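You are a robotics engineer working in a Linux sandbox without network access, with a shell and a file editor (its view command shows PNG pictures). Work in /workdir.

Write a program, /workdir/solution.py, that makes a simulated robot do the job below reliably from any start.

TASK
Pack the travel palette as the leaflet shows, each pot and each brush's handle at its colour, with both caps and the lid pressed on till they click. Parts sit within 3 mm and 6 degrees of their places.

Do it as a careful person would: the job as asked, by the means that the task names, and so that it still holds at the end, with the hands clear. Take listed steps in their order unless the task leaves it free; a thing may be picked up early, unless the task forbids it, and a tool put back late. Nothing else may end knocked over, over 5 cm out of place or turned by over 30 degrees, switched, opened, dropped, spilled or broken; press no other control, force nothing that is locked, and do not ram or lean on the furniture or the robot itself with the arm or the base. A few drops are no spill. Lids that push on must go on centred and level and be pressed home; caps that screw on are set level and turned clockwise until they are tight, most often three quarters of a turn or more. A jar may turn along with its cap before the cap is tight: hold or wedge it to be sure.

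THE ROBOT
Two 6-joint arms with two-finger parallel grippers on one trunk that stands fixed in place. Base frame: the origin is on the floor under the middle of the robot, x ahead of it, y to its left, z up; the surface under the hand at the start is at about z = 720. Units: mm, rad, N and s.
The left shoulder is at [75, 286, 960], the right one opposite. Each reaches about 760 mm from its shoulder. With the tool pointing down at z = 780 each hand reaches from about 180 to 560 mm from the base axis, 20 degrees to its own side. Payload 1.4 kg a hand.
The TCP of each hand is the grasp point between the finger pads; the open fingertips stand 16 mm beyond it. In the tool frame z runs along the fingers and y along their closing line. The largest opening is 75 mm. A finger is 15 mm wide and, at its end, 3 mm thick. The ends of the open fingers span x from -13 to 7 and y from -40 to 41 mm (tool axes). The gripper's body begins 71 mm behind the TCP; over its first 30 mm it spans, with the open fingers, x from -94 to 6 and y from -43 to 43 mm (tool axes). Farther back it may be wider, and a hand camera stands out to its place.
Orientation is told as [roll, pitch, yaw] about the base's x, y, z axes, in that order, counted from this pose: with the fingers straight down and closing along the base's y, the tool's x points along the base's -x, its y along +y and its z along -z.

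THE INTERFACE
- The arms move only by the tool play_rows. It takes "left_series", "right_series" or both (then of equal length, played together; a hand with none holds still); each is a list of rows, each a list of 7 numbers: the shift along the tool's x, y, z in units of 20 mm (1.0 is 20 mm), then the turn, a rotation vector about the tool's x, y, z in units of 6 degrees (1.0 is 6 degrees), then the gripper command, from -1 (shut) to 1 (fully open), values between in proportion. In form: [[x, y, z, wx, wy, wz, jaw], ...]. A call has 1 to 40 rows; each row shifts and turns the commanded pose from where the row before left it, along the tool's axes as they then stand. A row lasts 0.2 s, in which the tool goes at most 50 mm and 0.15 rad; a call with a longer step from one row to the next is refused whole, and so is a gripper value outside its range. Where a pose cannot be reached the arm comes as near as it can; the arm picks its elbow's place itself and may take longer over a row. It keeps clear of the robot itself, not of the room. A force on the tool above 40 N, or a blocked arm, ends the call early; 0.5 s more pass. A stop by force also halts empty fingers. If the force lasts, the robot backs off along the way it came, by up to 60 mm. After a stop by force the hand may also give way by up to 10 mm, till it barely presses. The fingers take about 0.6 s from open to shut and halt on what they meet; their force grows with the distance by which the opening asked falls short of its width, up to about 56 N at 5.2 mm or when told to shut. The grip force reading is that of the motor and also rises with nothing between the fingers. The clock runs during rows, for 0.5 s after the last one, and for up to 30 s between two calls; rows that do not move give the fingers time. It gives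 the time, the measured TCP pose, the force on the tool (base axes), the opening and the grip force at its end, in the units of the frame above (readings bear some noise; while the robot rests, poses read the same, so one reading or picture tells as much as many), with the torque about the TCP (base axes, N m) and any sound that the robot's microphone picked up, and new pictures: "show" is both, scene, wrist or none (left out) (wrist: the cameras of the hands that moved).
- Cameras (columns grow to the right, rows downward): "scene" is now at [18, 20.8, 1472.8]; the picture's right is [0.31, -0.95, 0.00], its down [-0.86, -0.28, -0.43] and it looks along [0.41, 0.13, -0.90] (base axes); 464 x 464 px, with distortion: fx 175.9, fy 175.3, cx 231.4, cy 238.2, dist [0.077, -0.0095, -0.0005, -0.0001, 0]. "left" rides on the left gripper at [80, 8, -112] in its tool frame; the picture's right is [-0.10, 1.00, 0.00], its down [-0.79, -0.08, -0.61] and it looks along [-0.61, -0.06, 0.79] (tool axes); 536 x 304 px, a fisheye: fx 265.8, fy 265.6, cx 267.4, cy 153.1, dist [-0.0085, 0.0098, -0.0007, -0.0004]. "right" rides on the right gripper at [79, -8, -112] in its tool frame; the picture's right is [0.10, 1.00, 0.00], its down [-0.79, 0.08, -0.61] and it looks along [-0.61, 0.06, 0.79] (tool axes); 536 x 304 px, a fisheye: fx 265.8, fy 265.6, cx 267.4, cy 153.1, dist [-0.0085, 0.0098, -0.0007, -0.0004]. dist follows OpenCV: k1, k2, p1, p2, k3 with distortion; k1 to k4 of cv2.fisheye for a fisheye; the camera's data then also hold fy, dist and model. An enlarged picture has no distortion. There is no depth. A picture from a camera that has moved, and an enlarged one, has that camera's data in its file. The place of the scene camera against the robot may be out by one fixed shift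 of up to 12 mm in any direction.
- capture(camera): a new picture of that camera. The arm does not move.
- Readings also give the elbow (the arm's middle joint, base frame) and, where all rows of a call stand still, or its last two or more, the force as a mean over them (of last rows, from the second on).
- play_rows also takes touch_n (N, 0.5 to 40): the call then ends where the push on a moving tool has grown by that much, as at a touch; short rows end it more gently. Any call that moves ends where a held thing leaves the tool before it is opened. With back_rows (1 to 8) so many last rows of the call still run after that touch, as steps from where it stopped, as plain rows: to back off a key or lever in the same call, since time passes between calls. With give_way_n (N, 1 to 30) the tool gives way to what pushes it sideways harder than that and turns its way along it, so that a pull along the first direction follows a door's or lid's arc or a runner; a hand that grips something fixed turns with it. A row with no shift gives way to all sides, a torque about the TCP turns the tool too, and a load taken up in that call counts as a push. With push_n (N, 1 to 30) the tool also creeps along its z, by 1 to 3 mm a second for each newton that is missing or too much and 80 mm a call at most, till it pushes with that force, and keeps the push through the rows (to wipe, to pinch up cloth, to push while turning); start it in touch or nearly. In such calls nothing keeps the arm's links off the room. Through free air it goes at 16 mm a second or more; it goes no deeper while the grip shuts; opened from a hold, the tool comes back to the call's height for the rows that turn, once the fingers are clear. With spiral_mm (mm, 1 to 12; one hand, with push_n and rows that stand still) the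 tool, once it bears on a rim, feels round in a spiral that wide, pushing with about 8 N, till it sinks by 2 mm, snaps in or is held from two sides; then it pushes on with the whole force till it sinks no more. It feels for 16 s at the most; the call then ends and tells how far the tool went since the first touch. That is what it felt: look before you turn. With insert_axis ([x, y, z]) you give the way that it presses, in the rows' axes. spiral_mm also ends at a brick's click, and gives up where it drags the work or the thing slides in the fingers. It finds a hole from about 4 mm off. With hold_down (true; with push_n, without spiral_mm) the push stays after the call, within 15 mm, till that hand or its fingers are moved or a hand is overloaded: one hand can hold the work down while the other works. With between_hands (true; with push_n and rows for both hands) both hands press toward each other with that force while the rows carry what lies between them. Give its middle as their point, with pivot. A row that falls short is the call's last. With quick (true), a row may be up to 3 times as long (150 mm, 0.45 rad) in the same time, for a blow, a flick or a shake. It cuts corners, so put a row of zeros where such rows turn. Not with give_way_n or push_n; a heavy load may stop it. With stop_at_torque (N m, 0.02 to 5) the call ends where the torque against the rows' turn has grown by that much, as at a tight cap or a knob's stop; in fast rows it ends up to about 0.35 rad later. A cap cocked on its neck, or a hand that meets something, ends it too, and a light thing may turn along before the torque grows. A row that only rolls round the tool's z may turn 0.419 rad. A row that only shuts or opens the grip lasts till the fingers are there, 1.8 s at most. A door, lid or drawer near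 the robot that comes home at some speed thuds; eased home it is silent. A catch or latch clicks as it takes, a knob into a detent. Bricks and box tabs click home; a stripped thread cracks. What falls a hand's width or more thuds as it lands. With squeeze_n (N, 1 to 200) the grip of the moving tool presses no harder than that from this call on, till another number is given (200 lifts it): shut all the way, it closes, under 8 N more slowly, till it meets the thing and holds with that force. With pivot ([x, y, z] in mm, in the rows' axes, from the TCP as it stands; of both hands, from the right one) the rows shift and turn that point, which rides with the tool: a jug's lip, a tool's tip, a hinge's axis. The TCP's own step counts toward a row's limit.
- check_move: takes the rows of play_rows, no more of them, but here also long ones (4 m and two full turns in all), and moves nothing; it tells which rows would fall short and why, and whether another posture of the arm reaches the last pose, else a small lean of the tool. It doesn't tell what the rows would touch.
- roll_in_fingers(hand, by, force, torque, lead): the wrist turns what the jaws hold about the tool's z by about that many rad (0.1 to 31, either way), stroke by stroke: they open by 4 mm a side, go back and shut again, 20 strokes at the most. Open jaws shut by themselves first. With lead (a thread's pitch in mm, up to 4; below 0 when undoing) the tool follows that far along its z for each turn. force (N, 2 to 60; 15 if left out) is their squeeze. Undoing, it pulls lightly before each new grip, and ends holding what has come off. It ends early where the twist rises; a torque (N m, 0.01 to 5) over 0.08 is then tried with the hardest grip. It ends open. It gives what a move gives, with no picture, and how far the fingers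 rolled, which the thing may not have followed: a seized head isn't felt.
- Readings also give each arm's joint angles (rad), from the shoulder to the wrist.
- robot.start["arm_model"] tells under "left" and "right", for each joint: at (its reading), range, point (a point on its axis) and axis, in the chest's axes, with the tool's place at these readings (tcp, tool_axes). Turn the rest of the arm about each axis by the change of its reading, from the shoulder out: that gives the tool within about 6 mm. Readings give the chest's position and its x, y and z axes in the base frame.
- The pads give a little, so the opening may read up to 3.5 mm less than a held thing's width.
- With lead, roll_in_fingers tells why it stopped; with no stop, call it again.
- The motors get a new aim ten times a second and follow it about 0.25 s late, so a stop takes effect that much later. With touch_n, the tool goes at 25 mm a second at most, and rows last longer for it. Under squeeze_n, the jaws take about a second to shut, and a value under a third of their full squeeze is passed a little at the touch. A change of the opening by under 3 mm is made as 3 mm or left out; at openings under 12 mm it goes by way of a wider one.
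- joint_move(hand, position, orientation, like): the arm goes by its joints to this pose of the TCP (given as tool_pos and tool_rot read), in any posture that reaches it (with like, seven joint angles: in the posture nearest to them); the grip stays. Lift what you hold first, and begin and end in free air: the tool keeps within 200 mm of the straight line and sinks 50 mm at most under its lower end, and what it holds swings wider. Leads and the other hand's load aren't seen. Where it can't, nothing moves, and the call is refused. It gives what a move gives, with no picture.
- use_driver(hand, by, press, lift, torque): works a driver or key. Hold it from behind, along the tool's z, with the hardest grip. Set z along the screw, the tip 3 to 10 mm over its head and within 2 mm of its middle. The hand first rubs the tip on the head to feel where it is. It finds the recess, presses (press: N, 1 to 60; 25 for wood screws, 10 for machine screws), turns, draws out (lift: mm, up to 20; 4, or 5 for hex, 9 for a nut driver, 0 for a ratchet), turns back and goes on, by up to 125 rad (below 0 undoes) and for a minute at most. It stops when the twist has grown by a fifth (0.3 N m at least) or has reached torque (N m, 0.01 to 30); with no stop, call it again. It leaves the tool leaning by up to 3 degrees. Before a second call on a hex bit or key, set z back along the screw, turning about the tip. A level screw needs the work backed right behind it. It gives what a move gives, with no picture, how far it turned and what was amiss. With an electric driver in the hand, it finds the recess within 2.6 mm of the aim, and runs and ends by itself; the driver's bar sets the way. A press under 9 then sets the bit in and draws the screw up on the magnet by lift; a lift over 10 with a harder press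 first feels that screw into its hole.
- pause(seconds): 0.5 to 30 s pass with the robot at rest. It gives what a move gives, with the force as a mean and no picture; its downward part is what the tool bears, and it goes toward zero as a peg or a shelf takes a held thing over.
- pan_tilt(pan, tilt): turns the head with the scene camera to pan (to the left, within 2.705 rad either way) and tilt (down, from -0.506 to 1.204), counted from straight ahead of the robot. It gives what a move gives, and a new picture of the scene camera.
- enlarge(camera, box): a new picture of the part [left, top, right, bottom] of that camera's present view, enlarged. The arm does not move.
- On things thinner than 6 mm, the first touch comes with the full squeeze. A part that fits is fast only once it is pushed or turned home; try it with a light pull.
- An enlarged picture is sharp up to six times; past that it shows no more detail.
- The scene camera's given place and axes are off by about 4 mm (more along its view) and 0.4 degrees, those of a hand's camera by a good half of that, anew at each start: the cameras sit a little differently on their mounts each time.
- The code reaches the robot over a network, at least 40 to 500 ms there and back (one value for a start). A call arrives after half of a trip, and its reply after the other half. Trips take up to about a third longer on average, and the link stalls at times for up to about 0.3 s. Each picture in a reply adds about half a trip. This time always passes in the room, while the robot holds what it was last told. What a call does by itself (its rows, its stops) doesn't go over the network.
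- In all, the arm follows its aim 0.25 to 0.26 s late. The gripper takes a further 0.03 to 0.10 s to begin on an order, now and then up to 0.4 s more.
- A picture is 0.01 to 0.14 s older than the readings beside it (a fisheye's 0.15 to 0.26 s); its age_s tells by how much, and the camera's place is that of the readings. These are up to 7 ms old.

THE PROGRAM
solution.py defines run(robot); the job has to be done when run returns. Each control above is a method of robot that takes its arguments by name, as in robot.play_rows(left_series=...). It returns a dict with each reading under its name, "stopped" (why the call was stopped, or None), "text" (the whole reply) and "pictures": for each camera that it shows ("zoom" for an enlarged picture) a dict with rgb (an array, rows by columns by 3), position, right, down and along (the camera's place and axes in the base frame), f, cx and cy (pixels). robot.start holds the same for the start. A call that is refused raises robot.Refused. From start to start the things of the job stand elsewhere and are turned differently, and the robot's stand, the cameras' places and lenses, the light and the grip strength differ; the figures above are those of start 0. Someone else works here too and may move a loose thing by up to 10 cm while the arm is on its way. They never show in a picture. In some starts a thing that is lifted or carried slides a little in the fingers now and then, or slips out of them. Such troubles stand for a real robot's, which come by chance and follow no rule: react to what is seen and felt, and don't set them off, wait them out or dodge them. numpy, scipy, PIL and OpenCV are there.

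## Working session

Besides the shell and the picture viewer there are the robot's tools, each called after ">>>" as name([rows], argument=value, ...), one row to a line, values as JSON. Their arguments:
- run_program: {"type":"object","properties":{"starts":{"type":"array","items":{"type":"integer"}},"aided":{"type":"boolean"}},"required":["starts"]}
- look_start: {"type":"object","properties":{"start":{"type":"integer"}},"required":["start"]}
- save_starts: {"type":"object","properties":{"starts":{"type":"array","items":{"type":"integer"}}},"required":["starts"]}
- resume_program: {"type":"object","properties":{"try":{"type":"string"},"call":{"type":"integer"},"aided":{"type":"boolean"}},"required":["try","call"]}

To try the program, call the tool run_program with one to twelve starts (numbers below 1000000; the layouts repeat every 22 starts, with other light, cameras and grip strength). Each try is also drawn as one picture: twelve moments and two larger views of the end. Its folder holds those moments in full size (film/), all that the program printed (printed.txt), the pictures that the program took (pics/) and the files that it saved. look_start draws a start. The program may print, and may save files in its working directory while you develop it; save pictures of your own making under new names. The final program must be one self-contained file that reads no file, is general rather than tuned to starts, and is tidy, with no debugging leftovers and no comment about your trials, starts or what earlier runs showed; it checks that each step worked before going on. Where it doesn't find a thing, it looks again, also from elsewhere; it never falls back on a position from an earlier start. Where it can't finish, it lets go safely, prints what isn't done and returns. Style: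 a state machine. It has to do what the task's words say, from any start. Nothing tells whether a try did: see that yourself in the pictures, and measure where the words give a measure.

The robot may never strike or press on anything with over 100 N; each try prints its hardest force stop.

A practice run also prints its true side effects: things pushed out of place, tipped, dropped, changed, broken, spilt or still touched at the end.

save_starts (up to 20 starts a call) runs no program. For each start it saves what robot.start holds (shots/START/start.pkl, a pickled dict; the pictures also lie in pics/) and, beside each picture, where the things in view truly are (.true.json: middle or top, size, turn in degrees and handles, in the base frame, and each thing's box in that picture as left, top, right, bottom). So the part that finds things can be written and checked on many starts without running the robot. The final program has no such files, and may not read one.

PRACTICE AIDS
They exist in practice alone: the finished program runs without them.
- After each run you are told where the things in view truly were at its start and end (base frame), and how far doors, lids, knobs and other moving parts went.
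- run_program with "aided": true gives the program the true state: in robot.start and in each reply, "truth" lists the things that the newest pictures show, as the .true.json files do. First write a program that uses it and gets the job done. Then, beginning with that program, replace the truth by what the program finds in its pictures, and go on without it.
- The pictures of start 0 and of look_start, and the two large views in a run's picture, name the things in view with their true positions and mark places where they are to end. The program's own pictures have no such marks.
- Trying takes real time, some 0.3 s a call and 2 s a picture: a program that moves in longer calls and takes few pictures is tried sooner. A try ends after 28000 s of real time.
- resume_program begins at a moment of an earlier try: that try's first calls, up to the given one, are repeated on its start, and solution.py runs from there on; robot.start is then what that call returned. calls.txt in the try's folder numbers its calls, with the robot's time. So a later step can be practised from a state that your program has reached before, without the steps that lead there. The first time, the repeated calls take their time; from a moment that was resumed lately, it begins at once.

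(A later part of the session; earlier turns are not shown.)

```bash
cd /workdir/dev; cat src/c_tray.py src/d_parts.py
```

```text
# ---------------------------------------------------------------- the tray
# The tray's frame lies under its middle on the board, x across it, y along it.

TABLE_Z, BOARD_Z = 720.0, 729.0
BOARD_HALF = (165.0, 440.0)
WORK_AREA = (-235, 290, -530, 530)
LEAFLET, LEAFLET_SLOPE = (183, 345, -175, 285), 1.75
REST_X, REST_Y, REST_SLOTS = (-54.5, 27.4), (-303, -188), (-199.5, -246, -291.5)
DECK, WELL_FLOOR, BAY_FLOOR, MIXING_FLOOR, LEDGE, LIP = 15.2, 4.4, 4.8, 7.7, 17.4, 26.0
WELL_X, WELL_RADIUS, DOT_X, BAY_DOT_X = 75.0, 18.16, 45.65, -73.22
WELL_Y = 122.56 - 54.07 * np.arange(4)
WELLS = {paint: np.array([side * WELL_X, y, WELL_FLOOR])
         for side, paints in ((1, ("blue", "black", "green", "red")),
                              (-1, ("white", "brown", "orange", "yellow")))
         for paint, y in zip(paints, WELL_Y)}
SLOTS = {"black": -85.63, "purple": -111.6, "orange": -137.6}
MIXING = (-34.24, 34.24, -58.74, 141.61)
LIP_INNER, LIP_OUTER, LEDGE_OUTER = (103.77, 151.36), (107.26, 154.98), (111.3, 159.1)
DIVIDER = (-71.87, -68.33)
RIBS = ((34.45, 6.5), (-47.31, 5.45))
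RIB_HALF, NOTCH, RIB_TOP = 2.87, 14.0, 20.1
DOTS = ([(paint, np.array([np.sign(well[0]) * DOT_X + 1, well[1], DECK])) for paint, well in WELLS.items()]
        + [(paint, np.array([BAY_DOT_X - 1, y, BAY_FLOOR])) for paint, y in SLOTS.items()])


def centred(half):
    return (-half[0], half[0], -half[1], half[1])


def frame_boxes(inner, outer, top):
    return [(-outer[0], outer[0], -outer[1], -inner[1], 0, top), (-outer[0], outer[0], inner[1], outer[1], 0, top),
            (-outer[0], -inner[0], -outer[1], outer[1], 0, top), (inner[0], outer[0], -outer[1], outer[1], 0, top)]


def tray_walls():
    boxes = frame_boxes(LIP_INNER, LEDGE_OUTER, LEDGE) + frame_boxes(LIP_INNER, LIP_OUTER, LIP)
    boxes.append((-LIP_INNER[0], LIP_INNER[0], *DIVIDER, 0, LIP))
    for x, half in RIBS:
        boxes.append((x - RIB_HALF, x + RIB_HALF, -LIP_INNER[1], DIVIDER[0], 0, NOTCH))
        ends = [DIVIDER[0]] + [y + side * half for y in SLOTS.values() for side in (1, -1)] + [-LIP_INNER[1]]
        boxes += [(x - RIB_HALF, x + RIB_HALF, low, high, 0, RIB_TOP) for high, low in zip(ends[::2], ends[1::2])]
    return np.array(boxes)


def dab(x, y, z, first, second):
    """The outline of a colour dot, which is two overlapping discs (dx, dy, radius)."""
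    return [circle(np.array([x + dx, y + dy, z]), radius, np.radians(angles))
            for (dx, dy, radius), angles in ((first, np.arange(34, 200, 22.5)), (second, np.arange(236, 360, 22.5)))]


def tray_marks():
    """Edges that can't be mistaken for their neighbours."""
    edges = rectangle(*MIXING, DECK, 30)
    for x, y, _ in WELLS.values():
        edges.append(circle(np.array([x, y, DECK]), WELL_RADIUS, around(32)))
        edges += dab(np.sign(x) * DOT_X, y, DECK, (0.35, 1.25, 6.18), (1.83, -1.43, 5.8))
    for y in SLOTS.values():
        edges += dab(BAY_DOT_X, y, BAY_FLOOR, (-1.88, 1.24, 7.87), (0.01, -1.91, 7.31))
    return edges


def tray_lines():
    edges = (rectangle(*centred(LIP_OUTER), LIP, 40) + rectangle(*centred(LIP_INNER), LIP, 40)
             + rectangle(*centred(LEDGE_OUTER), LEDGE, 40))
    edges += [segment((-LIP_INNER[0], y, LIP), (LIP_INNER[0], y, LIP), 30) for y in DIVIDER]
    for (x, half), y, side in itertools.product(RIBS, SLOTS.values(), (-1, 1)):
        edges.append(segment((x + side * RIB_HALF, y - half, NOTCH), (x + side * RIB_HALF, y + half, NOTCH), 3))
        edges.append(segment((x - RIB_HALF, y + side * half, RIB_TOP), (x + RIB_HALF, y + side * half, RIB_TOP), 2))
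    return edges


TRAY_WALLS = tray_walls()


def behind_boxes(points, eye, boxes):
    rays = unit(eye - points)[:, None] + 1e-9
    low, high = ((side - points[:, None]) / rays for side in (boxes[:, 0::2] + 0.05, boxes[:, 1::2] - 0.05))
    enter, leave = np.minimum(low, high).max(2), np.maximum(low, high).min(2)
    return ((leave > enter) & (leave > 0)).any(1)


def edge_model(edges, boxes):
    """A function that gives those edges of a body which its boxes don't hide."""
    points, tangents = joined(edges)

    def edges_at(pose, eye):
        seen = ~behind_boxes(points, pose.inv(eye), boxes)
        return pose(points[seen]), tangents[seen] @ pose.R.T
    return edges_at


TRAY_MARKS = edge_model(tray_marks(), TRAY_WALLS)
TRAY_EDGES = edge_model(tray_marks() + tray_lines(), TRAY_WALLS)


def search_tray(view, guess, reach, turns):
    """Finds the pattern of colour dots within reach of a guess; gives a rough pose or None."""
    cell, slack = 2.0, 5
    axis = np.arange(-reach - 190, reach + 190, cell)
    plane = np.stack(np.meshgrid(axis, axis, [DECK], indexing="ij"), -1)[:, :, 0]
    pixels = view.project(guess(plane))
    dots = [dot for dot in DOTS if dot[0] not in ("white", "black")]
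    white = view.sample(view.paint("white"), pixels)
    spots, loose = {}, {}
    for paint in {dot[0] for dot in dots}:
        flat = view.sample(view.paint(paint), pixels)
        spots[paint] = (cv2.GaussianBlur(flat, (0, 0), 1.5) - 1.3 * cv2.blur(flat, (13, 13))) * cv2.blur(white, (13, 13))
        loose[paint] = cv2.GaussianBlur(cv2.dilate(spots[paint].clip(0, 0.2), np.ones((slack, slack))), (0, 0), 1)
    span, best = int(2 * reach / cell), (0, None)
    for angle in turns:
        starts = [np.round((turn(Z * angle) @ point + 190)[:2] / cell).astype(int) for _, point in dots]
        total = sum(loose[paint][i:i + span, j:j + span] for (paint, _), (i, j) in zip(dots, starts))
        if total.max() > best[0]:
            best = total.max(), np.array(starts) + np.unravel_index(total.argmax(), total.shape), angle, total
    if best[1] is None:
        return None
    pairs = []
    for (paint, point), (i, j) in zip(dots, best[1]):
        patch = spots[paint][i - slack:i + slack + 1, j - slack:j + slack + 1]
        if patch.max() > 0.05:
            weight = (patch - 0.5 * patch.max()).clip(0)[..., None]
            near = pixels[i - slack:i + slack + 1, j - slack:j + slack + 1]
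            pairs.append((point, (near * weight).sum((0, 1)) / weight.sum()))
    if len(pairs) < 3:
        return None
    shift = np.array(np.unravel_index(best[3].argmax(), best[3].shape)) * cell - reach
    start = pose = guess @ Pose([*shift, 0], turn(Z * best[2]))
    points, seen = (np.array(column) for column in zip(*pairs))
    prior = spread(15, 0.05)
    for _ in range(5):
        miss = seen - view.project(pose(points))
        weight = np.tile(1 / (1 + norm(miss, axis=1) ** 2 / 9), 2)
        rates = np.vstack([pixel_rates(view, pose, pose(points), np.tile(d, (len(points), 1))) for d in np.eye(2)])
        pose = pose.nudged(np.linalg.solve((rates.T * weight) @ rates + prior,
                                           (rates.T * weight) @ miss.T.ravel() - prior @ (pose - start)))
    return pose


def fit_tray(view, pose, prior, free=None, reach=6):
    rough = fit_edges(view, TRAY_MARKS, pose, prior, (reach, (reach + 2) / 2), free)
    return fit_edges(view, TRAY_EDGES, rough.pose, prior, (3, 2, 2), free, pose)


def white_balance(view, tray):
    """Gains that make the tray's deck grey, or None if too little of it shows."""
    points = tray([(side * x, y, DECK) for side in (1, -1) for x in (45, 58, 92) for y in WELL_Y[1:] + 27])
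    points = points[view.shows(points)]
    if len(points) < 5:
        return None
    colours = view.sample(view.raw, view.project(points))
    return np.median(colours.mean(1, keepdims=True) / colours, axis=0)


# ---------------------------------------------------------------- the parts

class Turned:
    """A body of revolution about z, given by rings (z, radius, paint above it, is a sharp edge)."""

    def __init__(self, rings, bulk=()):
        self.z, self.r = (np.array([ring[i] for ring in rings], float) for i in (0, 1))
        self.paints = [ring[2] for ring in rings[:-1]]
        self.sharp = [i for i, ring in enumerate(rings) if ring[3]]
        self.normals = unit(np.c_[np.diff(self.z), -np.diff(self.r)])
        self.rings = np.array([circle(Z * z, r, around(20))[0] for z, r in zip(self.z, self.r)])
        self.hull = self.rings.reshape(-1, 3)
        self.radius = self.r.max()
        self.solids = [self.hull, *bulk]
        run = np.r_[0, np.cumsum(np.hypot(np.diff(self.z), np.diff(self.r)))]
        self.skin = np.vstack([circle(Z * np.interp(s, run, self.z), max(np.interp(s, run, self.r) - 1, 0), around(12))[0]
                               for s in np.linspace(0, run[-1], int(run[-1] / 4))])

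    def hidden(self, points, eye):
        share = (self.z - points[:, 2:]) / (eye[2] - points[:, 2:] + 1e-9)
        crossing = points[:, None, :2] + share[..., None] * (eye - points)[:, None, :2]
        return ((share > 1e-6) & (share < 1) & (norm(crossing, axis=2) < self.r - 0.4)).any(1)

    def edges(self, pose, eye):
        eye, edges = pose.inv(eye), []
        facing, distance = np.arctan2(eye[1], eye[0]), norm(eye[:2])
        for i in self.sharp:
            angles = facing + around(int(np.clip(2.2 * self.r[i], 12, 40)))
            points, tangents = circle(Z * self.z[i], self.r[i], angles)
            rays = unit(eye - points)
            rays = np.c_[rays[:, 0] * np.cos(angles) + rays[:, 1] * np.sin(angles), rays[:, 2]]
            seen = (rays @ self.normals[i - 1:i + 1].T > 0.15).any(1)
            edges.append((points[seen], tangents[seen]))
        for i in np.flatnonzero(np.diff(self.z) > 5) if distance > 1.5 * self.radius else ():
            for side in (1, -1):
                angle = np.array([facing + side * np.arccos(self.r[i] / distance)])
                ends = [circle(Z * self.z[k], self.r[k], angle)[0][0] for k in (i, i + 1)]
                edges.append(segment(*ends, int((self.z[i + 1] - self.z[i]) / 3)))
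        points, tangents = joined(edges)
        seen = ~self.hidden(points, eye)
        return pose(points[seen]), tangents[seen] @ pose.R.T

    def patches(self, pose, eye):
        """Convex pieces (points, paint), the farthest first."""
        level = pose.inv(eye)[2]
        below = [i for i in range(len(self.paints)) if self.z[i] + self.z[i + 1] < 2 * level]
        above = [i for i in reversed(range(len(self.paints))) if i not in below]
        return [(pose(self.rings[i:i + 2].reshape(-1, 3)), self.paints[i]) for i in above + below]


class Bar:
    """The lid's handle, along x; the clear shell under it hardly shows."""

    def __init__(self, half, paint):
        x, y, z = half
        box = np.array([-x, x, -y, y, -z, z])
        lines = [segment((-x + 2, j * y, k * z), (x - 2, j * y, k * z), 22) for j in (1, -1) for k in (1, -1)]
        lines += [segment((i * x, 1 - y, k * z), (i * x, y - 1, k * z), 7) for i in (1, -1) for k in (1, -1)]
        lines += [segment((i * x, j * y, 1 - z), (i * x, j * y, z - 1), 5) for i in (1, -1) for j in (1, -1)]
        self.edges = edge_model(lines, box[None])
        self.hull, self.paints, self.radius = corners_of(box), [paint], y
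        self.solids = [self.hull, corners_of((*centred(LID_HALF), -LID_DROP, -z))]
        self.skin = joined(rectangle(*centred(np.array(LID_HALF) - 1), -LID_DROP, 40))[0]

    def patches(self, pose, eye):
        return [(pose(self.hull), self.paints[0])]


POT_HALF, CAP_HALF, LID_HALF = 18.25, 5.7, (159.0, 111.5)
LID_SHELL, HANDLE_HALF = 32.0, (39.6, 6.65, 8.0)
LID_DROP = LID_SHELL + HANDLE_HALF[2]


def pot_shape(paint, capped):
    """A pot about the middle of its capped height."""
    rings = [(0, 0, "white", False), (0, 15.2, "white", True), (1.6, 16.8, "white", True),
             (5.0, 16.95, paint, paint != "white"), (21.55, 17.05, "white", paint != "white")]
    if capped:
        rings += [(25.1, 17.3, paint, True), (36.2, 17.3, paint, True), (36.5, 0, None, False)]
    else:
        rings += [(24.7, 17, "white", True), (26.0, 13.5, "white", False), (32.8, 13.55, "white", True),
                  (32.8, 12.1, paint, paint != "white"), (32.8, 0, None, False)]
    return Turned([(z - POT_HALF, *rest) for z, *rest in rings])


def cap_shape(paint):
    return Turned([(-CAP_HALF, 0, paint, False), (-CAP_HALF, 17.3, paint, True),
                   (CAP_HALF - 0.3, 17.3, paint, True), (CAP_HALF, 0, None, False)])


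def brush_shape(paint):
    """A brush's handle and ferrule about the middle of the whole brush, bristles toward z."""
    rings = [(-97.5, 0, paint, False), (-97.5, 3.05, paint, True), (-50, 4.05, paint, False),
             (-20, 4.6, paint, False), (10, 5.25, paint, False),
             (42.5, 5.05, "brass", True), (52, 4.55, "brass", False), (52, 0, None, False)]
    return Turned(rings, [corners_of((-6, 6, -9, 9, 52, 97.5))])


@dataclass(eq=False)
class Part:
    name: str
    kind: str
    paint: str
    shape: object
    goal: Pose
    pose: Pose = None
    packed: bool = False

    @property
    def slim(self):
        return self.kind in ("brush", "lid")


def leaflet_parts():
    """All parts in the leaflet's order, with their places in the tray's frame."""
    pots = {"red": "cadmium red", "green": "sap green", "black": "lamp black", "blue": "cobalt blue",
            "yellow": "lemon yellow", "orange": "raw sienna", "brown": "burnt sienna", "white": "titanium white"}
    brushes = {"black": "short flat", "purple": "fan blender", "orange": "sable"}
    open_pots = ("white", "blue")
    parts = [Part(name + " pot", "pot", paint, pot_shape(paint, paint not in open_pots), Pose(WELLS[paint] + Z * POT_HALF))
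             for paint, name in pots.items()]
    parts += [Part(paint + " pot cap", "cap", paint, cap_shape(paint), Pose(WELLS[paint] + Z * (2 * POT_HALF - CAP_HALF)))
              for paint in open_pots]
    parts += [Part(name + " brush", "brush", paint, brush_shape(paint), Pose([0, SLOTS[paint], NOTCH + 5], swing(Z, X)))
              for paint, name in brushes.items()]
    lid = Part("lid", "lid", "azure", Bar(HANDLE_HALF, "azure"), Pose(Z * (LEDGE + LID_DROP), turn(Z * np.pi / 2)))
    return parts + [lid]


def match_colours(view, part, poses, slack, free):
    """Slides each pose across the view to where the part's colours match best; gives (quality, pose) pairs."""
    cell = 1.5 if not part.slim else 1.0
    middle, depth = view.project(poses[0].p), view.depth(poses[0].p)
    step, margin = cell * view.f / depth, int(slack / cell)
    outline = (view.project(np.vstack([pose(part.shape.hull) for pose in poses])) - middle) / step
    low = np.maximum(np.floor(outline.min(0)) - 3, -200).astype(int)
    high = np.minimum(np.ceil(outline.max(0)) + 3, 200).astype(int)
    grid = middle + step * np.stack(np.meshgrid(*(np.arange(a - margin, b + margin) for a, b in zip(low, high))), -1)
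    usable = view.sample(free, grid).astype(np.float32)
    paints = sorted(set(part.shape.paints))
    maps = {paint: view.sample(view.paint(paint), grid) for paint in paints}
    results = []
    for pose in poses:
        labels = np.zeros((high - low)[::-1], np.uint8)
        for points, paint in part.shape.patches(pose, view.pose.p):
            corners = ((view.project(points) - middle) / step - low).clip(-1e3, 1e3)
            cv2.fillConvexPoly(labels, cv2.convexHull((corners * 16).astype(np.int32)), paints.index(paint) + 1, shift=4)
        body = (labels > 0).astype(np.float32)
        surround = cv2.dilate(body, np.ones((5, 5))) - body
        total = -cv2.matchTemplate(maps[part.paint] * usable, surround, cv2.TM_CCORR)
        for i, paint in enumerate(paints):
            total += cv2.matchTemplate((2 * maps[paint] - 1) * usable, np.float32(labels == i + 1), cv2.TM_CCORR)
        total /= 0.8 * cv2.matchTemplate(usable, body, cv2.TM_CCORR) + 0.2 * body.sum() + 1
        row, column = np.unravel_index(total.argmax(), total.shape)
        shift = view.pose.R[:, :2] @ [column - margin, row - margin] * cell
        results.append((float(total.max()), pose.shifted(shift)))
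    return sorted(results, key=lambda result: -result[0])


def fit_part(view, part, pose, prior, free, mean=None):
    """Fits a part's edges from a pose that is within about 2 mm across the view."""
    reach = float(np.clip(np.round(2.2 * view.f / view.depth(pose.p)), 2, 7))
    fit = fit_edges(view, part.shape.edges, pose, prior, (reach, (reach + 2) // 2, 2, 2), free, mean)
    fit.colour = match_colours(view, part, [fit.pose], 0, free)[0][0]
    return fit


def stances(part):
    """The ways in which a pot or cap may stand, lean or lie."""
    tilts = [(0, 0)] + [(25 * DEG, a) for a in around(8)]
    if part.kind == "pot":
        tilts += [(90 * DEG, a) for a in around(16)] + [(180 * DEG, 0)]
    return [turn(tilt * np.array([np.cos(a), np.sin(a), 0])) for tilt, a in tilts]


def leaning(pose):
    return 0.17 < abs(pose.axis[2]) < 0.985


def rough_places(view, part, tray, free):
    """Lists of poses, one list for each patch of the part's colour that may be the part."""
    cell = 1.5 if part.slim else 3.0
    height = {"pot": 20, "cap": 8, "brush": 19, "lid": LID_DROP}[part.kind]
    x0, x1, y0, y1 = WORK_AREA
    plane = tray(np.stack(np.meshgrid(np.arange(x0, x1, cell), np.arange(y0, y1, cell), [height]), -1)[:, :, 0])
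    pixels = view.project(plane)
    flat = view.sample(view.paint(part.paint) * free, pixels) * (view.depth(plane) > 20)
    if not part.slim:
        blob = cv2.GaussianBlur(flat, (0, 0), 3) - 0.7 * cv2.blur(flat, (25, 25))
        peaks = np.argwhere((blob == cv2.dilate(blob, np.ones((9, 9)))) & (blob > 0.12))
        peaks = sorted(peaks, key=lambda peak: -blob[tuple(peak)])[:5]
        return [[Pose(plane[tuple(peak)], R) for R in stances(part)] for peak in peaks]
    count, labels = cv2.connectedComponents(cv2.morphologyEx(np.uint8(flat > 0.5), cv2.MORPH_CLOSE, np.ones((3, 3))))
    places = []
    for label in np.flatnonzero(np.bincount(labels.ravel())[1:] > 120) + 1:
        points = plane[labels == label]
        variances, axes = np.linalg.eigh(np.cov(points.T))
        length, width = np.sqrt(12 * variances[:0:-1])
        if part.kind == "brush" and 70 < length < 190 and width < 25:
            places += [[Pose(points.mean(0) + 22 * along, swing(Z, along))] for along in (axes[:, 2], -axes[:, 2])]
        elif part.kind == "lid" and 55 < length < 125 and width < 40:
            yaw = np.arctan2(axes[1, 2], axes[0, 2])
            places.append([Pose(points.mean(0), turn(Z * (yaw + a * DEG))) for a in range(-8, 9, 2)])
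    return places


def best_stances(view, part, poses, ground, free, slack):
    """Fits the poses that suit both the ground and the colours in the view; gives fits, the best first."""
    poses = [ground.rested(part, pose, view.pose.p) for pose in poses]
    uneven = not part.slim and ground.uneven(poses[0].p)
    poses = [pose for pose in poses if uneven or not leaning(pose)]
    fits = []
    for quality, pose in match_colours(view, part, poses, slack, free)[:4]:
        if quality > 0:
            pose = ground.rested(part, pose, view.pose.p)
            give = 0.15 if leaning(pose) else 0.025
            fit = fit_part(view, part, pose, spread(4, [give, give, 0.2]), free)
            fit.colour -= leaning(pose) * (0.25 if part.kind == "pot" else 0.05)
            fits.append(fit)
    return sorted(fits, key=lambda fit: -fit.score)


def search_part(view, part, ground, free):
    """Looks for a part all over the work area; gives one fit for each likely place, the best first."""
    fits = []
    for poses in rough_places(view, part, ground.tray, free):
        fits += best_stances(view, part, poses, ground, free, 25 if part.kind == "brush" else 13)[:1]
    return sorted(fits, key=lambda fit: -fit.score)
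```

```bash
cd /workdir/dev; cat src/e_ground.py src/f_arm.py
```

```text
# ---------------------------------------------------------------- heights

class Ground:
    """A map of heights in the world, on a millimetre grid in the tray's frame."""
    LOW, SIZE = np.array([-330, -660]), (760, 1320)

    def __init__(self, tray, heights=None):
        self.tray, self.grown = tray, {}
        self.heights = self.scenery() if heights is None else heights

    def scenery(self):
        heights = np.full(self.SIZE, TABLE_Z - BOARD_Z, np.float32)

        def fill(x0, x1, y0, y1, z):
            (i0, j0), (i1, j1) = np.round(np.array([[x0, y0], [x1, y1]]) - self.LOW).astype(int)
            heights[i0:i1 + 1, j0:j1 + 1] = z
        fill(*centred(BOARD_HALF), 0)
        fill(-LIP_INNER[0], LIP_INNER[0], DIVIDER[0], LIP_INNER[1], DECK)
        fill(-LIP_INNER[0], LIP_INNER[0], -LIP_INNER[1], DIVIDER[0], BAY_FLOOR)
        fill(*MIXING, MIXING_FLOOR)
        for well in WELLS.values():
            cv2.circle(heights, tuple(int(v) for v in np.round(well[:2] - self.LOW)[::-1]), 19, WELL_FLOOR, -1)
        for box in sorted(TRAY_WALLS, key=lambda box: box[5]):
            fill(*box[:4], box[5])
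        for x in range(LEAFLET[0], LEAFLET[1]):
            fill(x, x, *LEAFLET[2:], TABLE_Z - BOARD_Z + (x - LEAFLET[0]) * LEAFLET_SLOPE)
        for x in REST_X:
            fill(x - RIB_HALF, x + RIB_HALF, *REST_Y, RIB_TOP + 1)
            for y in REST_SLOTS:
                fill(x - RIB_HALF, x + RIB_HALF, y - 6, y + 6, NOTCH + 1)
        return heights + np.float32(BOARD_Z)

    def cells(self, points):
        index = np.round(self.tray.inv(points)[..., :2] - self.LOW).astype(int)
        return np.clip(index[..., 0], 0, self.SIZE[0] - 1), np.clip(index[..., 1], 0, self.SIZE[1] - 1)

    def under(self, points, margin=0):
        """The greatest height within a margin of each point."""
        if margin not in self.grown:
            disc = cv2.getStructuringElement(cv2.MORPH_ELLIPSE, (2 * margin + 1,) * 2)
            self.grown[margin] = cv2.dilate(self.heights, disc)
        return self.grown[margin][self.cells(points)]

    def uneven(self, point):
        return np.ptp(self.under(circle(point, 18, around(24))[0])) > 4

    def with_parts(self, parts):
        heights = self.heights.copy()
        for part in parts:
            for solid in part.shape.solids:
                points, inside = part.pose(solid), np.zeros(self.SIZE, np.uint8)
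                cv2.fillConvexPoly(inside, cv2.convexHull(np.int32(np.c_[self.cells(points)][:, ::-1])), 1)
                np.maximum(heights, inside * np.float32(points[:, 2].max()), out=heights)
        return Ground(self.tray, heights)

    def seat_levels(self, part, places, R):
        """For a level part at each of these places, the heights at which it may rest."""
        if part.kind == "brush":
            floors = self.under(places[:, None] + np.outer(np.arange(-90, 50), R[:, 2])).max(1, keepdims=True)
        else:
            floors = self.under(places[:, None] + circle(0 * Z, 5, around(6))[0])
        return floors + (LID_DROP if part.kind == "lid" else -(part.shape.hull @ R[2]).min())

    def seated(self, part, pose):
        """The nearest pose in which a part rests level on the ground, or None if it seems to lean or hover."""
        axis = unit(pose.axis * ([0, 0, 1] if abs(pose.axis[2]) > 0.5 else [1, 1, 0]))
        R = swing(pose.axis, axis) @ pose.R
        rise = min(self.seat_levels(part, pose.p[None], R)[0] - pose.p[2], key=abs)
        return None if leaning(pose) or abs(rise) > 10 else Pose(pose.p + Z * rise, R)

    def rested(self, part, pose, eye):
        """Slides a part along the line of sight to where it rests on the ground."""
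        skin = part.shape.skin @ pose.R.T
        skin = skin[skin[:, 2] < skin[:, 2].min() + 16]
        levels = np.arange(TABLE_Z, BOARD_Z + 45) - (np.vstack(part.shape.solids) @ pose.R[2]).min()
        places = eye + np.outer((levels - eye[2]) / (pose.p[2] - eye[2]), pose.p - eye)
        points = places[:, None] + skin
        clear = (points[..., 2] > self.under(points) - 0.6).all(1)
        level = clear & (np.abs(self.seat_levels(part, places, pose.R) - levels[:, None]) < 0.7).any(1)
        if level.any() and not leaning(pose):
            return Pose(places[level][np.abs(levels[level] - pose.p[2]).argmin()], pose.R)
        return Pose(places[np.argmax(clear)], pose.R)


# ---------------------------------------------------------------- the arms

class Trouble(Exception):
    """A step didn't go as planned."""


class Dropped(Trouble):
    """The part left the fingers."""


# A finger in the tool's frame, from its tip back: z, far side x, thickness. Its near side is straight.
FINGER = np.array([(16, -5, 2.2), (12, -8, 2.6), (8, -11.9, 3.3), (4, -15.5, 4.0), (0, -18.7, 4.75),
                   (-6, -22.5, 5.8), (-12, -26.5, 6.8), (-25, -45, 12.15), (-40, -70, 18.6),
                   (-54, -94, 24.1), (-66, -94, 27)])
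FINGER_NEAR, FULL_OPENING = 5.8, 75.0
GRIPPER_BODY = (-94, 7, -62, 62, -100, -60)
# Links' masses (kg) for the gravity term of the error model: upper arm, forearm, wrist, roll, gripper.
MASSES = (1.4, 1.0, 0.45, 0.4, 0.7)


def finger_slices(opening, side):
    return np.array([[(x, side * (opening / 2 + y), z) for x in (far, FINGER_NEAR) for y in (0, thick)]
                     for z, far, thick in FINGER])


def finger_outline(opening):
    """The fingers' edges as their own camera sees them against the background."""
    edges = []
    for side in (1, -1):
        slices = finger_slices(opening, side)
        edges += [segment(a, b, 3) for a, b in zip(slices[1:9, 3], slices[2:10, 3])]
        edges += [segment(a, b, 3) for a, b in zip(slices[2:6, 0], slices[3:7, 0])]
    points, tangents = joined(edges)
    return lambda pose, eye: (pose(points), tangents @ pose.R.T)


def apply(matrices, vectors):
    return np.einsum("...ij,...j->...i", matrices, vectors)


def skew(v):
    return np.cross(np.eye(3), v[..., None, :])


class Linkage:
    """An arm's nominal kinematics, for many postures at once."""
    JOINTS = [0, 1, 3, 4, 5, 6]

    def __init__(self, start, hand):
        model, chest = start["arm_model"][hand], np.array(start["chest position"])
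        self.at, self.limits, points, axes = (np.array(model[key])[self.JOINTS] for key in ("at", "range", "point", "axis"))
        self.points, self.axes = points + chest, unit(axes)
        u, _, v = np.linalg.svd(np.array(model["tool_axes"]).T)
        self.tool = Pose(np.array(model["tcp"]) + chest, u @ v)

    def chain(self, q):
        """The tool's positions and rotations, and the joints' points and axes."""
        R, shift, points, axes = np.tile(np.eye(3), (len(q), 1, 1)), np.zeros((len(q), 3)), [], []
        for point, axis, angle in zip(self.points, self.axes, (q - self.at).T):
            points.append(R @ point + shift)
            axes.append(R @ axis)
            cross, angle = skew(axis), angle[:, None, None]
            R = R @ (np.eye(3) + np.sin(angle) * cross + (1 - np.cos(angle)) * (cross @ cross))
            shift = points[-1] - R @ point
        return R @ self.tool.p + shift, R @ self.tool.R, np.stack(points, 1), np.stack(axes, 1)

    @staticmethod
    def jacobian(p, points, axes):
        return np.concatenate([np.cross(axes, p[:, None] - points), axes], 2).transpose(0, 2, 1)

    def first_guess(self, p, R):
        def heading(v):
            return np.arctan2(v[..., 1], v[..., 0])
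        q = np.tile([0, 0.7, 1.3, 1.3, self.at[4], 0], (len(p), 1))
        swung = heading(p - 200 * R[:, :, 2] - self.points[0]) - heading(self.points[3] - self.points[0])
        q[:, 0] = self.at[0] + swung * np.sign(self.axes[0, 2])
        rolled = heading(R[:, :, 1]) - heading(self.tool.R[:, 1]) - swung
        q[:, 5] = self.at[5] + rolled * np.sign(self.axes[5, 2])
        q[:, [0, 5]] = (q[:, [0, 5]] + np.pi) % (2 * np.pi) - np.pi
        return q

    def solve(self, p, R, q=None, rounds=12):
        """Joint angles for tool poses, and by how much they miss."""
        q = self.first_guess(p, R) if q is None else q
        weight = np.r_[1, 1, 1, 200, 200, 200]
        for _ in range(rounds):
            reached, rotation, points, axes = self.chain(q)
            miss = np.c_[p - reached, turn_of(R @ rotation.transpose(0, 2, 1))] * weight
            if np.abs(miss).max() < 0.02:
                break
            J = self.jacobian(reached, points, axes) * weight[:, None]
            Jt = J.transpose(0, 2, 1)
            step = np.linalg.solve(Jt @ J + 30 * np.eye(6), Jt @ miss[..., None])[..., 0]
            q = np.clip(q + step / np.maximum(1, np.abs(step).max(1, keepdims=True) / 0.4), *self.limits.T)
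        return q, norm(miss, axis=1)

    def error_terms(self, q, lash):
        """How the tool's true pose differs from its reading for one unit of each error of the arm."""
        p, R, points, axes = self.chain(q)
        J = self.jacobian(p, points, axes)
        centres = np.stack([points[:, 1:3].mean(1), points[:, 2:4].mean(1), points[:, 4], points[:, 5],
                            p - R @ [40, 0, 90]], 1)
        moments = np.cross(centres[:, None] - points[:, :, None], -9.81e-3 * Z) * np.triu(np.ones((6, 5)), -1)[..., None]
        load = np.einsum("njmk,m,njk->nj", moments, MASSES, axes)[:, None]
        rigid = np.zeros((len(q), 6, 11))
        rigid[:, :, :6] = np.eye(6)
        rigid[:, :3, 3:6] = -skew(p - points[:, 0])
        rigid[:, 3:, 6:9] = R
        rigid[:, :3, 9:] = unit(np.diff(points[:, 1:4], axis=1)).transpose(0, 2, 1)
        return np.concatenate([J, J, J * load, J * np.tanh(load / 0.05), J * lash, rigid], 2)


# Deviations of those errors: passing ones, joint offsets, sag, play under load, play on reversal,
# the base's shift and tilt, the camera's turn on its mount, and the links' lengths.
PASSING = np.array([0.0025, 0.002, 0.003, 0.003, 0.002, 0.005])
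ERROR_SPREAD = np.r_[PASSING, [0.035] * 6, 0, 0.003, 0.006, 0.02, 0.02, 0, 0, 0, 0, 0.01, 0.003, 0,
                     0.003, 0.0015, 0.0015, 0.0015, 0.002, 0.005, [7] * 3, [0.008] * 3, [0.004] * 3, 2, 2]


class Arm:
    """Moves one arm to true poses in the world, by way of a learnt model of its errors."""

    def __init__(self, robot, hand):
        self.robot, self.hand = robot, hand
        self.side = 1 if hand == "left" else -1
        self.links = Linkage(robot.start, hand)
        self.errors, self.doubt = np.zeros(len(ERROR_SPREAD)), np.diag(ERROR_SPREAD ** 2)
        self.q, self.lash = self.links.at, np.zeros(6)
        self.read(robot.start)
        self.command, self.jaw = self.reading, 1.0
        self.mount = self.given_mount = self.reading.inv @ camera_pose(robot.start["pictures"][hand])
        self.balance, self.calibrated = np.ones(3), False
        self.least_opening, self.heard = None, ""

    def read(self, reply):
        self.opening = reply[self.hand + "_opening"]
        self.force = np.array(reply[self.hand + "_contact_force"])
        rotation = Rotation.from_euler("xyz", reply[self.hand + "_tool_rot"]).as_matrix() @ TOOL_DOWN
        self.take_reading(Pose(reply[self.hand + "_tool_pos"], rotation),
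                          np.array(reply[self.hand + "_joint angles"])[Linkage.JOINTS])

    def take_reading(self, reading, near):
        q = self.links.solve(reading.p[None], reading.R[None], near[None])[0][0]
        keep = np.ones(len(self.errors))
        keep[:6] = np.exp(-(np.abs(q - self.q) + 0.3 * norm(q - self.q) + 0.002) / 0.15)
        self.errors *= keep
        self.doubt *= np.outer(keep, keep)
        self.doubt[:6, :6] += np.diag(PASSING ** 2 * (1 - keep[:6] ** 2))
        self.lash = np.clip(self.lash + (q - self.q) / 0.006, -1, 1)
        self.reading, self.q = reading, q
        self.terms = self.links.error_terms(q[None], self.lash)[0]

    @property
    def tool(self):
        return self.reading.nudged(self.terms @ self.errors)

    @property
    def camera(self):
        return self.tool @ self.mount

    def learn(self, seen, true, information, leeway):
        """Updates the error model: a thing was seen at one pose and is, within a leeway, at another."""
        weight = np.linalg.solve(np.eye(6) + information @ np.diag(np.square(leeway)), information)
        lever = np.eye(6)
        lever[:3, 3:] = -skew(seen.p - self.tool.p)
        H, in_hand, before = lever @ self.terms, self.tool.inv @ seen, self.errors
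        gain = self.doubt @ H.T @ np.linalg.solve(np.eye(6) + weight @ H @ self.doubt @ H.T, weight)
        for _ in range(3):
            self.errors = before + gain @ ((true - self.tool @ in_hand) + H @ (self.errors - before))
        self.doubt = self.doubt - gain @ H @ self.doubt
        self.doubt = (self.doubt + self.doubt.T) / 2

    def postures(self, p, R):
        """Joint angles that truly bring the tool to these poses, and by how much they miss."""
        q, _ = self.links.solve(p, R, rounds=7)
        error = self.links.error_terms(q, np.zeros(6))[:, :, 6:] @ self.errors[6:]
        return self.links.solve(p - error[:, :3], turn(-error[:, 3:]) @ R, q, rounds=7)

    def reading_for(self, pose):
        """What the arm will read when the tool is truly at a pose."""
        near = norm((pose - self.tool) * [1, 1, 1, 100, 100, 100]) < 100
        reading, q = pose, self.q[None] if near else None
        for _ in range(3):
            q, _ = self.links.solve(reading.p[None], reading.R[None], q)
            errors = self.errors.copy()
            errors[:6] *= np.exp(-np.abs(q[0] - self.q) / 0.15)
            lash = np.clip(self.lash + (q[0] - self.q) / 0.006, -1, 1)
            reading = pose.nudged(-self.links.error_terms(q, lash)[0] @ errors)
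        return reading

    def play(self, commands, **options):
        """Plays one row for each commanded pose; gives the reply."""
        rows = []
        for command in commands:
            step, self.command = self.command.inv @ command, command
            rows.append([float(v) for v in (*step.p / 20, *turn_of(step.R) / (6 * DEG), self.jaw)])
        reply = self.robot.play_rows(**{self.hand + "_series": rows}, **options)
        self.read(reply)
        self.heard += str(reply.get("heard") or "")
        if reply["stopped"]:
            self.command = self.reading
        if self.least_opening and self.opening < self.least_opening:
            raise Dropped("the %s hand lost its part" % self.hand)
        return reply

    def glide(self, legs):
        """Commands straight legs (pose, mm a row) and comes to rest."""
        commands, last = [], self.command
        for command, pace in legs:
            step = command - last
            count = int(np.ceil(max(norm(step[:3]) / pace, norm(step[3:]) / 0.11, 1e-3)))
            commands += [last.toward(command, (i + 1) / count) for i in range(count)]
            last = command
        commands.append(last)
        for first in range(0, len(commands), 40):
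            stopped = self.play(commands[first:first + 40])["stopped"]
            if stopped:
                raise Trouble("the %s arm was stopped: %s" % (self.hand, stopped))

    def move(self, *legs):
        """Goes through true poses (pose, mm a row) in free air."""
        legs = [(self.reading_for(pose), pace) for pose, pace in legs]
        for _ in range(3):
            self.glide(legs)
            miss, legs = self.command - self.reading, legs[-1:]
            if norm(miss[:3]) < 8 and norm(miss[3:]) < 0.06:
                return
            self.command = self.reading
        raise Trouble("the %s arm falls short of its aim" % self.hand)

    def step(self, pose, pace=6):
        """Adds to the command what is still missing to a true pose nearby."""
        self.glide([(self.command.nudged(self.reading_for(pose) - self.reading), pace)])

    def settle(self, pose, tolerance, tries=4):
        """Works against the joints' friction till the tool is at a true pose."""
        for _ in range(tries):
            miss = pose - self.tool
            if norm(miss[:3]) < tolerance and norm(miss[3:]) < 0.012 * tolerance:
                break
            self.step(pose)

    def lower(self, pose):
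        """Lowers the tool in short steps till it is at a pose or bears on something; gives the gap that is left."""
        slack = self.reading.p[2] - self.command.p[2]
        for _ in range(10):
            gap = self.tool.p[2] - pose.p[2]
            if gap < 0.7 or self.reading.p[2] - self.command.p[2] > slack + 7:
                break
            self.step(pose.shifted(Z * max(gap - 4.5, 0)))
        return self.tool.p[2] - pose.p[2]

    def press(self, pose):
        """Pushes down ever harder at a pose till something clicks."""
        self.heard = ""
        for _ in range(12):
            self.step(Pose([*pose.p[:2], self.tool.p[2] - 5], pose.R))
            if self.force[2] > 30 or self.heard:
                break
        self.step(self.tool.shifted(Z * (self.reading.p[2] - self.command.p[2] - 3)), 10)
        return bool(self.heard)

    def set_opening(self, opening, **options):
        self.jaw, self.least_opening = float(np.clip(2 * opening / FULL_OPENING - 1, -1, 1)), None
        self.play([self.command] * 2, **options)

    def look(self, box=(124, 0, 412, 180)):
        """A view from the hand's camera, with the hand itself masked."""
        picture = self.robot.enlarge(camera=self.hand, box=list(box))["pictures"]["zoom"]
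        self.take_reading(camera_pose(picture) @ self.given_mount.inv, self.q)
        view = View(picture, self.camera, self.balance)
        view.cover(view.free, self.tool(corners_of(GRIPPER_BODY)), 6)
        view.between_fingers = view.free.copy()
        for side in (1, -1):
            slices = self.tool(finger_slices(self.opening, side))
            for pair in zip(slices, slices[1:]):
                view.cover(view.free, np.vstack(pair), 5 if self.calibrated else 14)
        return view

    def find_fingers(self, view):
        """Corrects the camera's place on its mount by where the open fingers show in a view."""
        outline, everywhere = finger_outline(self.opening), np.ones_like(view.free)
        start = slide_edges(view, outline, self.tool, 14, everywhere)
        fit = fit_edges(view, outline, start, spread(3, 0.002), (6, 4, 2, 2), everywhere, self.tool)
        shift = self.tool.inv(fit.pose.p)
        if fit.support < 0.75 or norm(shift) > 8:
            return False
        self.mount = self.mount.shifted(-shift)
        view.pose = self.camera
        return True

    def outline(self, opening):
        """Points of the hand that may touch something, in the tool's frame."""
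        points = []
        for side in (1, -1):
            slices = finger_slices(opening, side)
            share = np.linspace(0, len(slices) - 1, 17)
            points += [np.stack([np.interp(share, np.arange(len(slices)), slices[:, corner, k]) for k in range(3)], 1)
                       for corner in range(4)]
        points.append(joined(rectangle(*GRIPPER_BODY[:4], GRIPPER_BODY[5], 5))[0])
        points.append(self.mount(corners_of((-17, 17, -17, 17, -24, 4))))
        return np.vstack(points)
```

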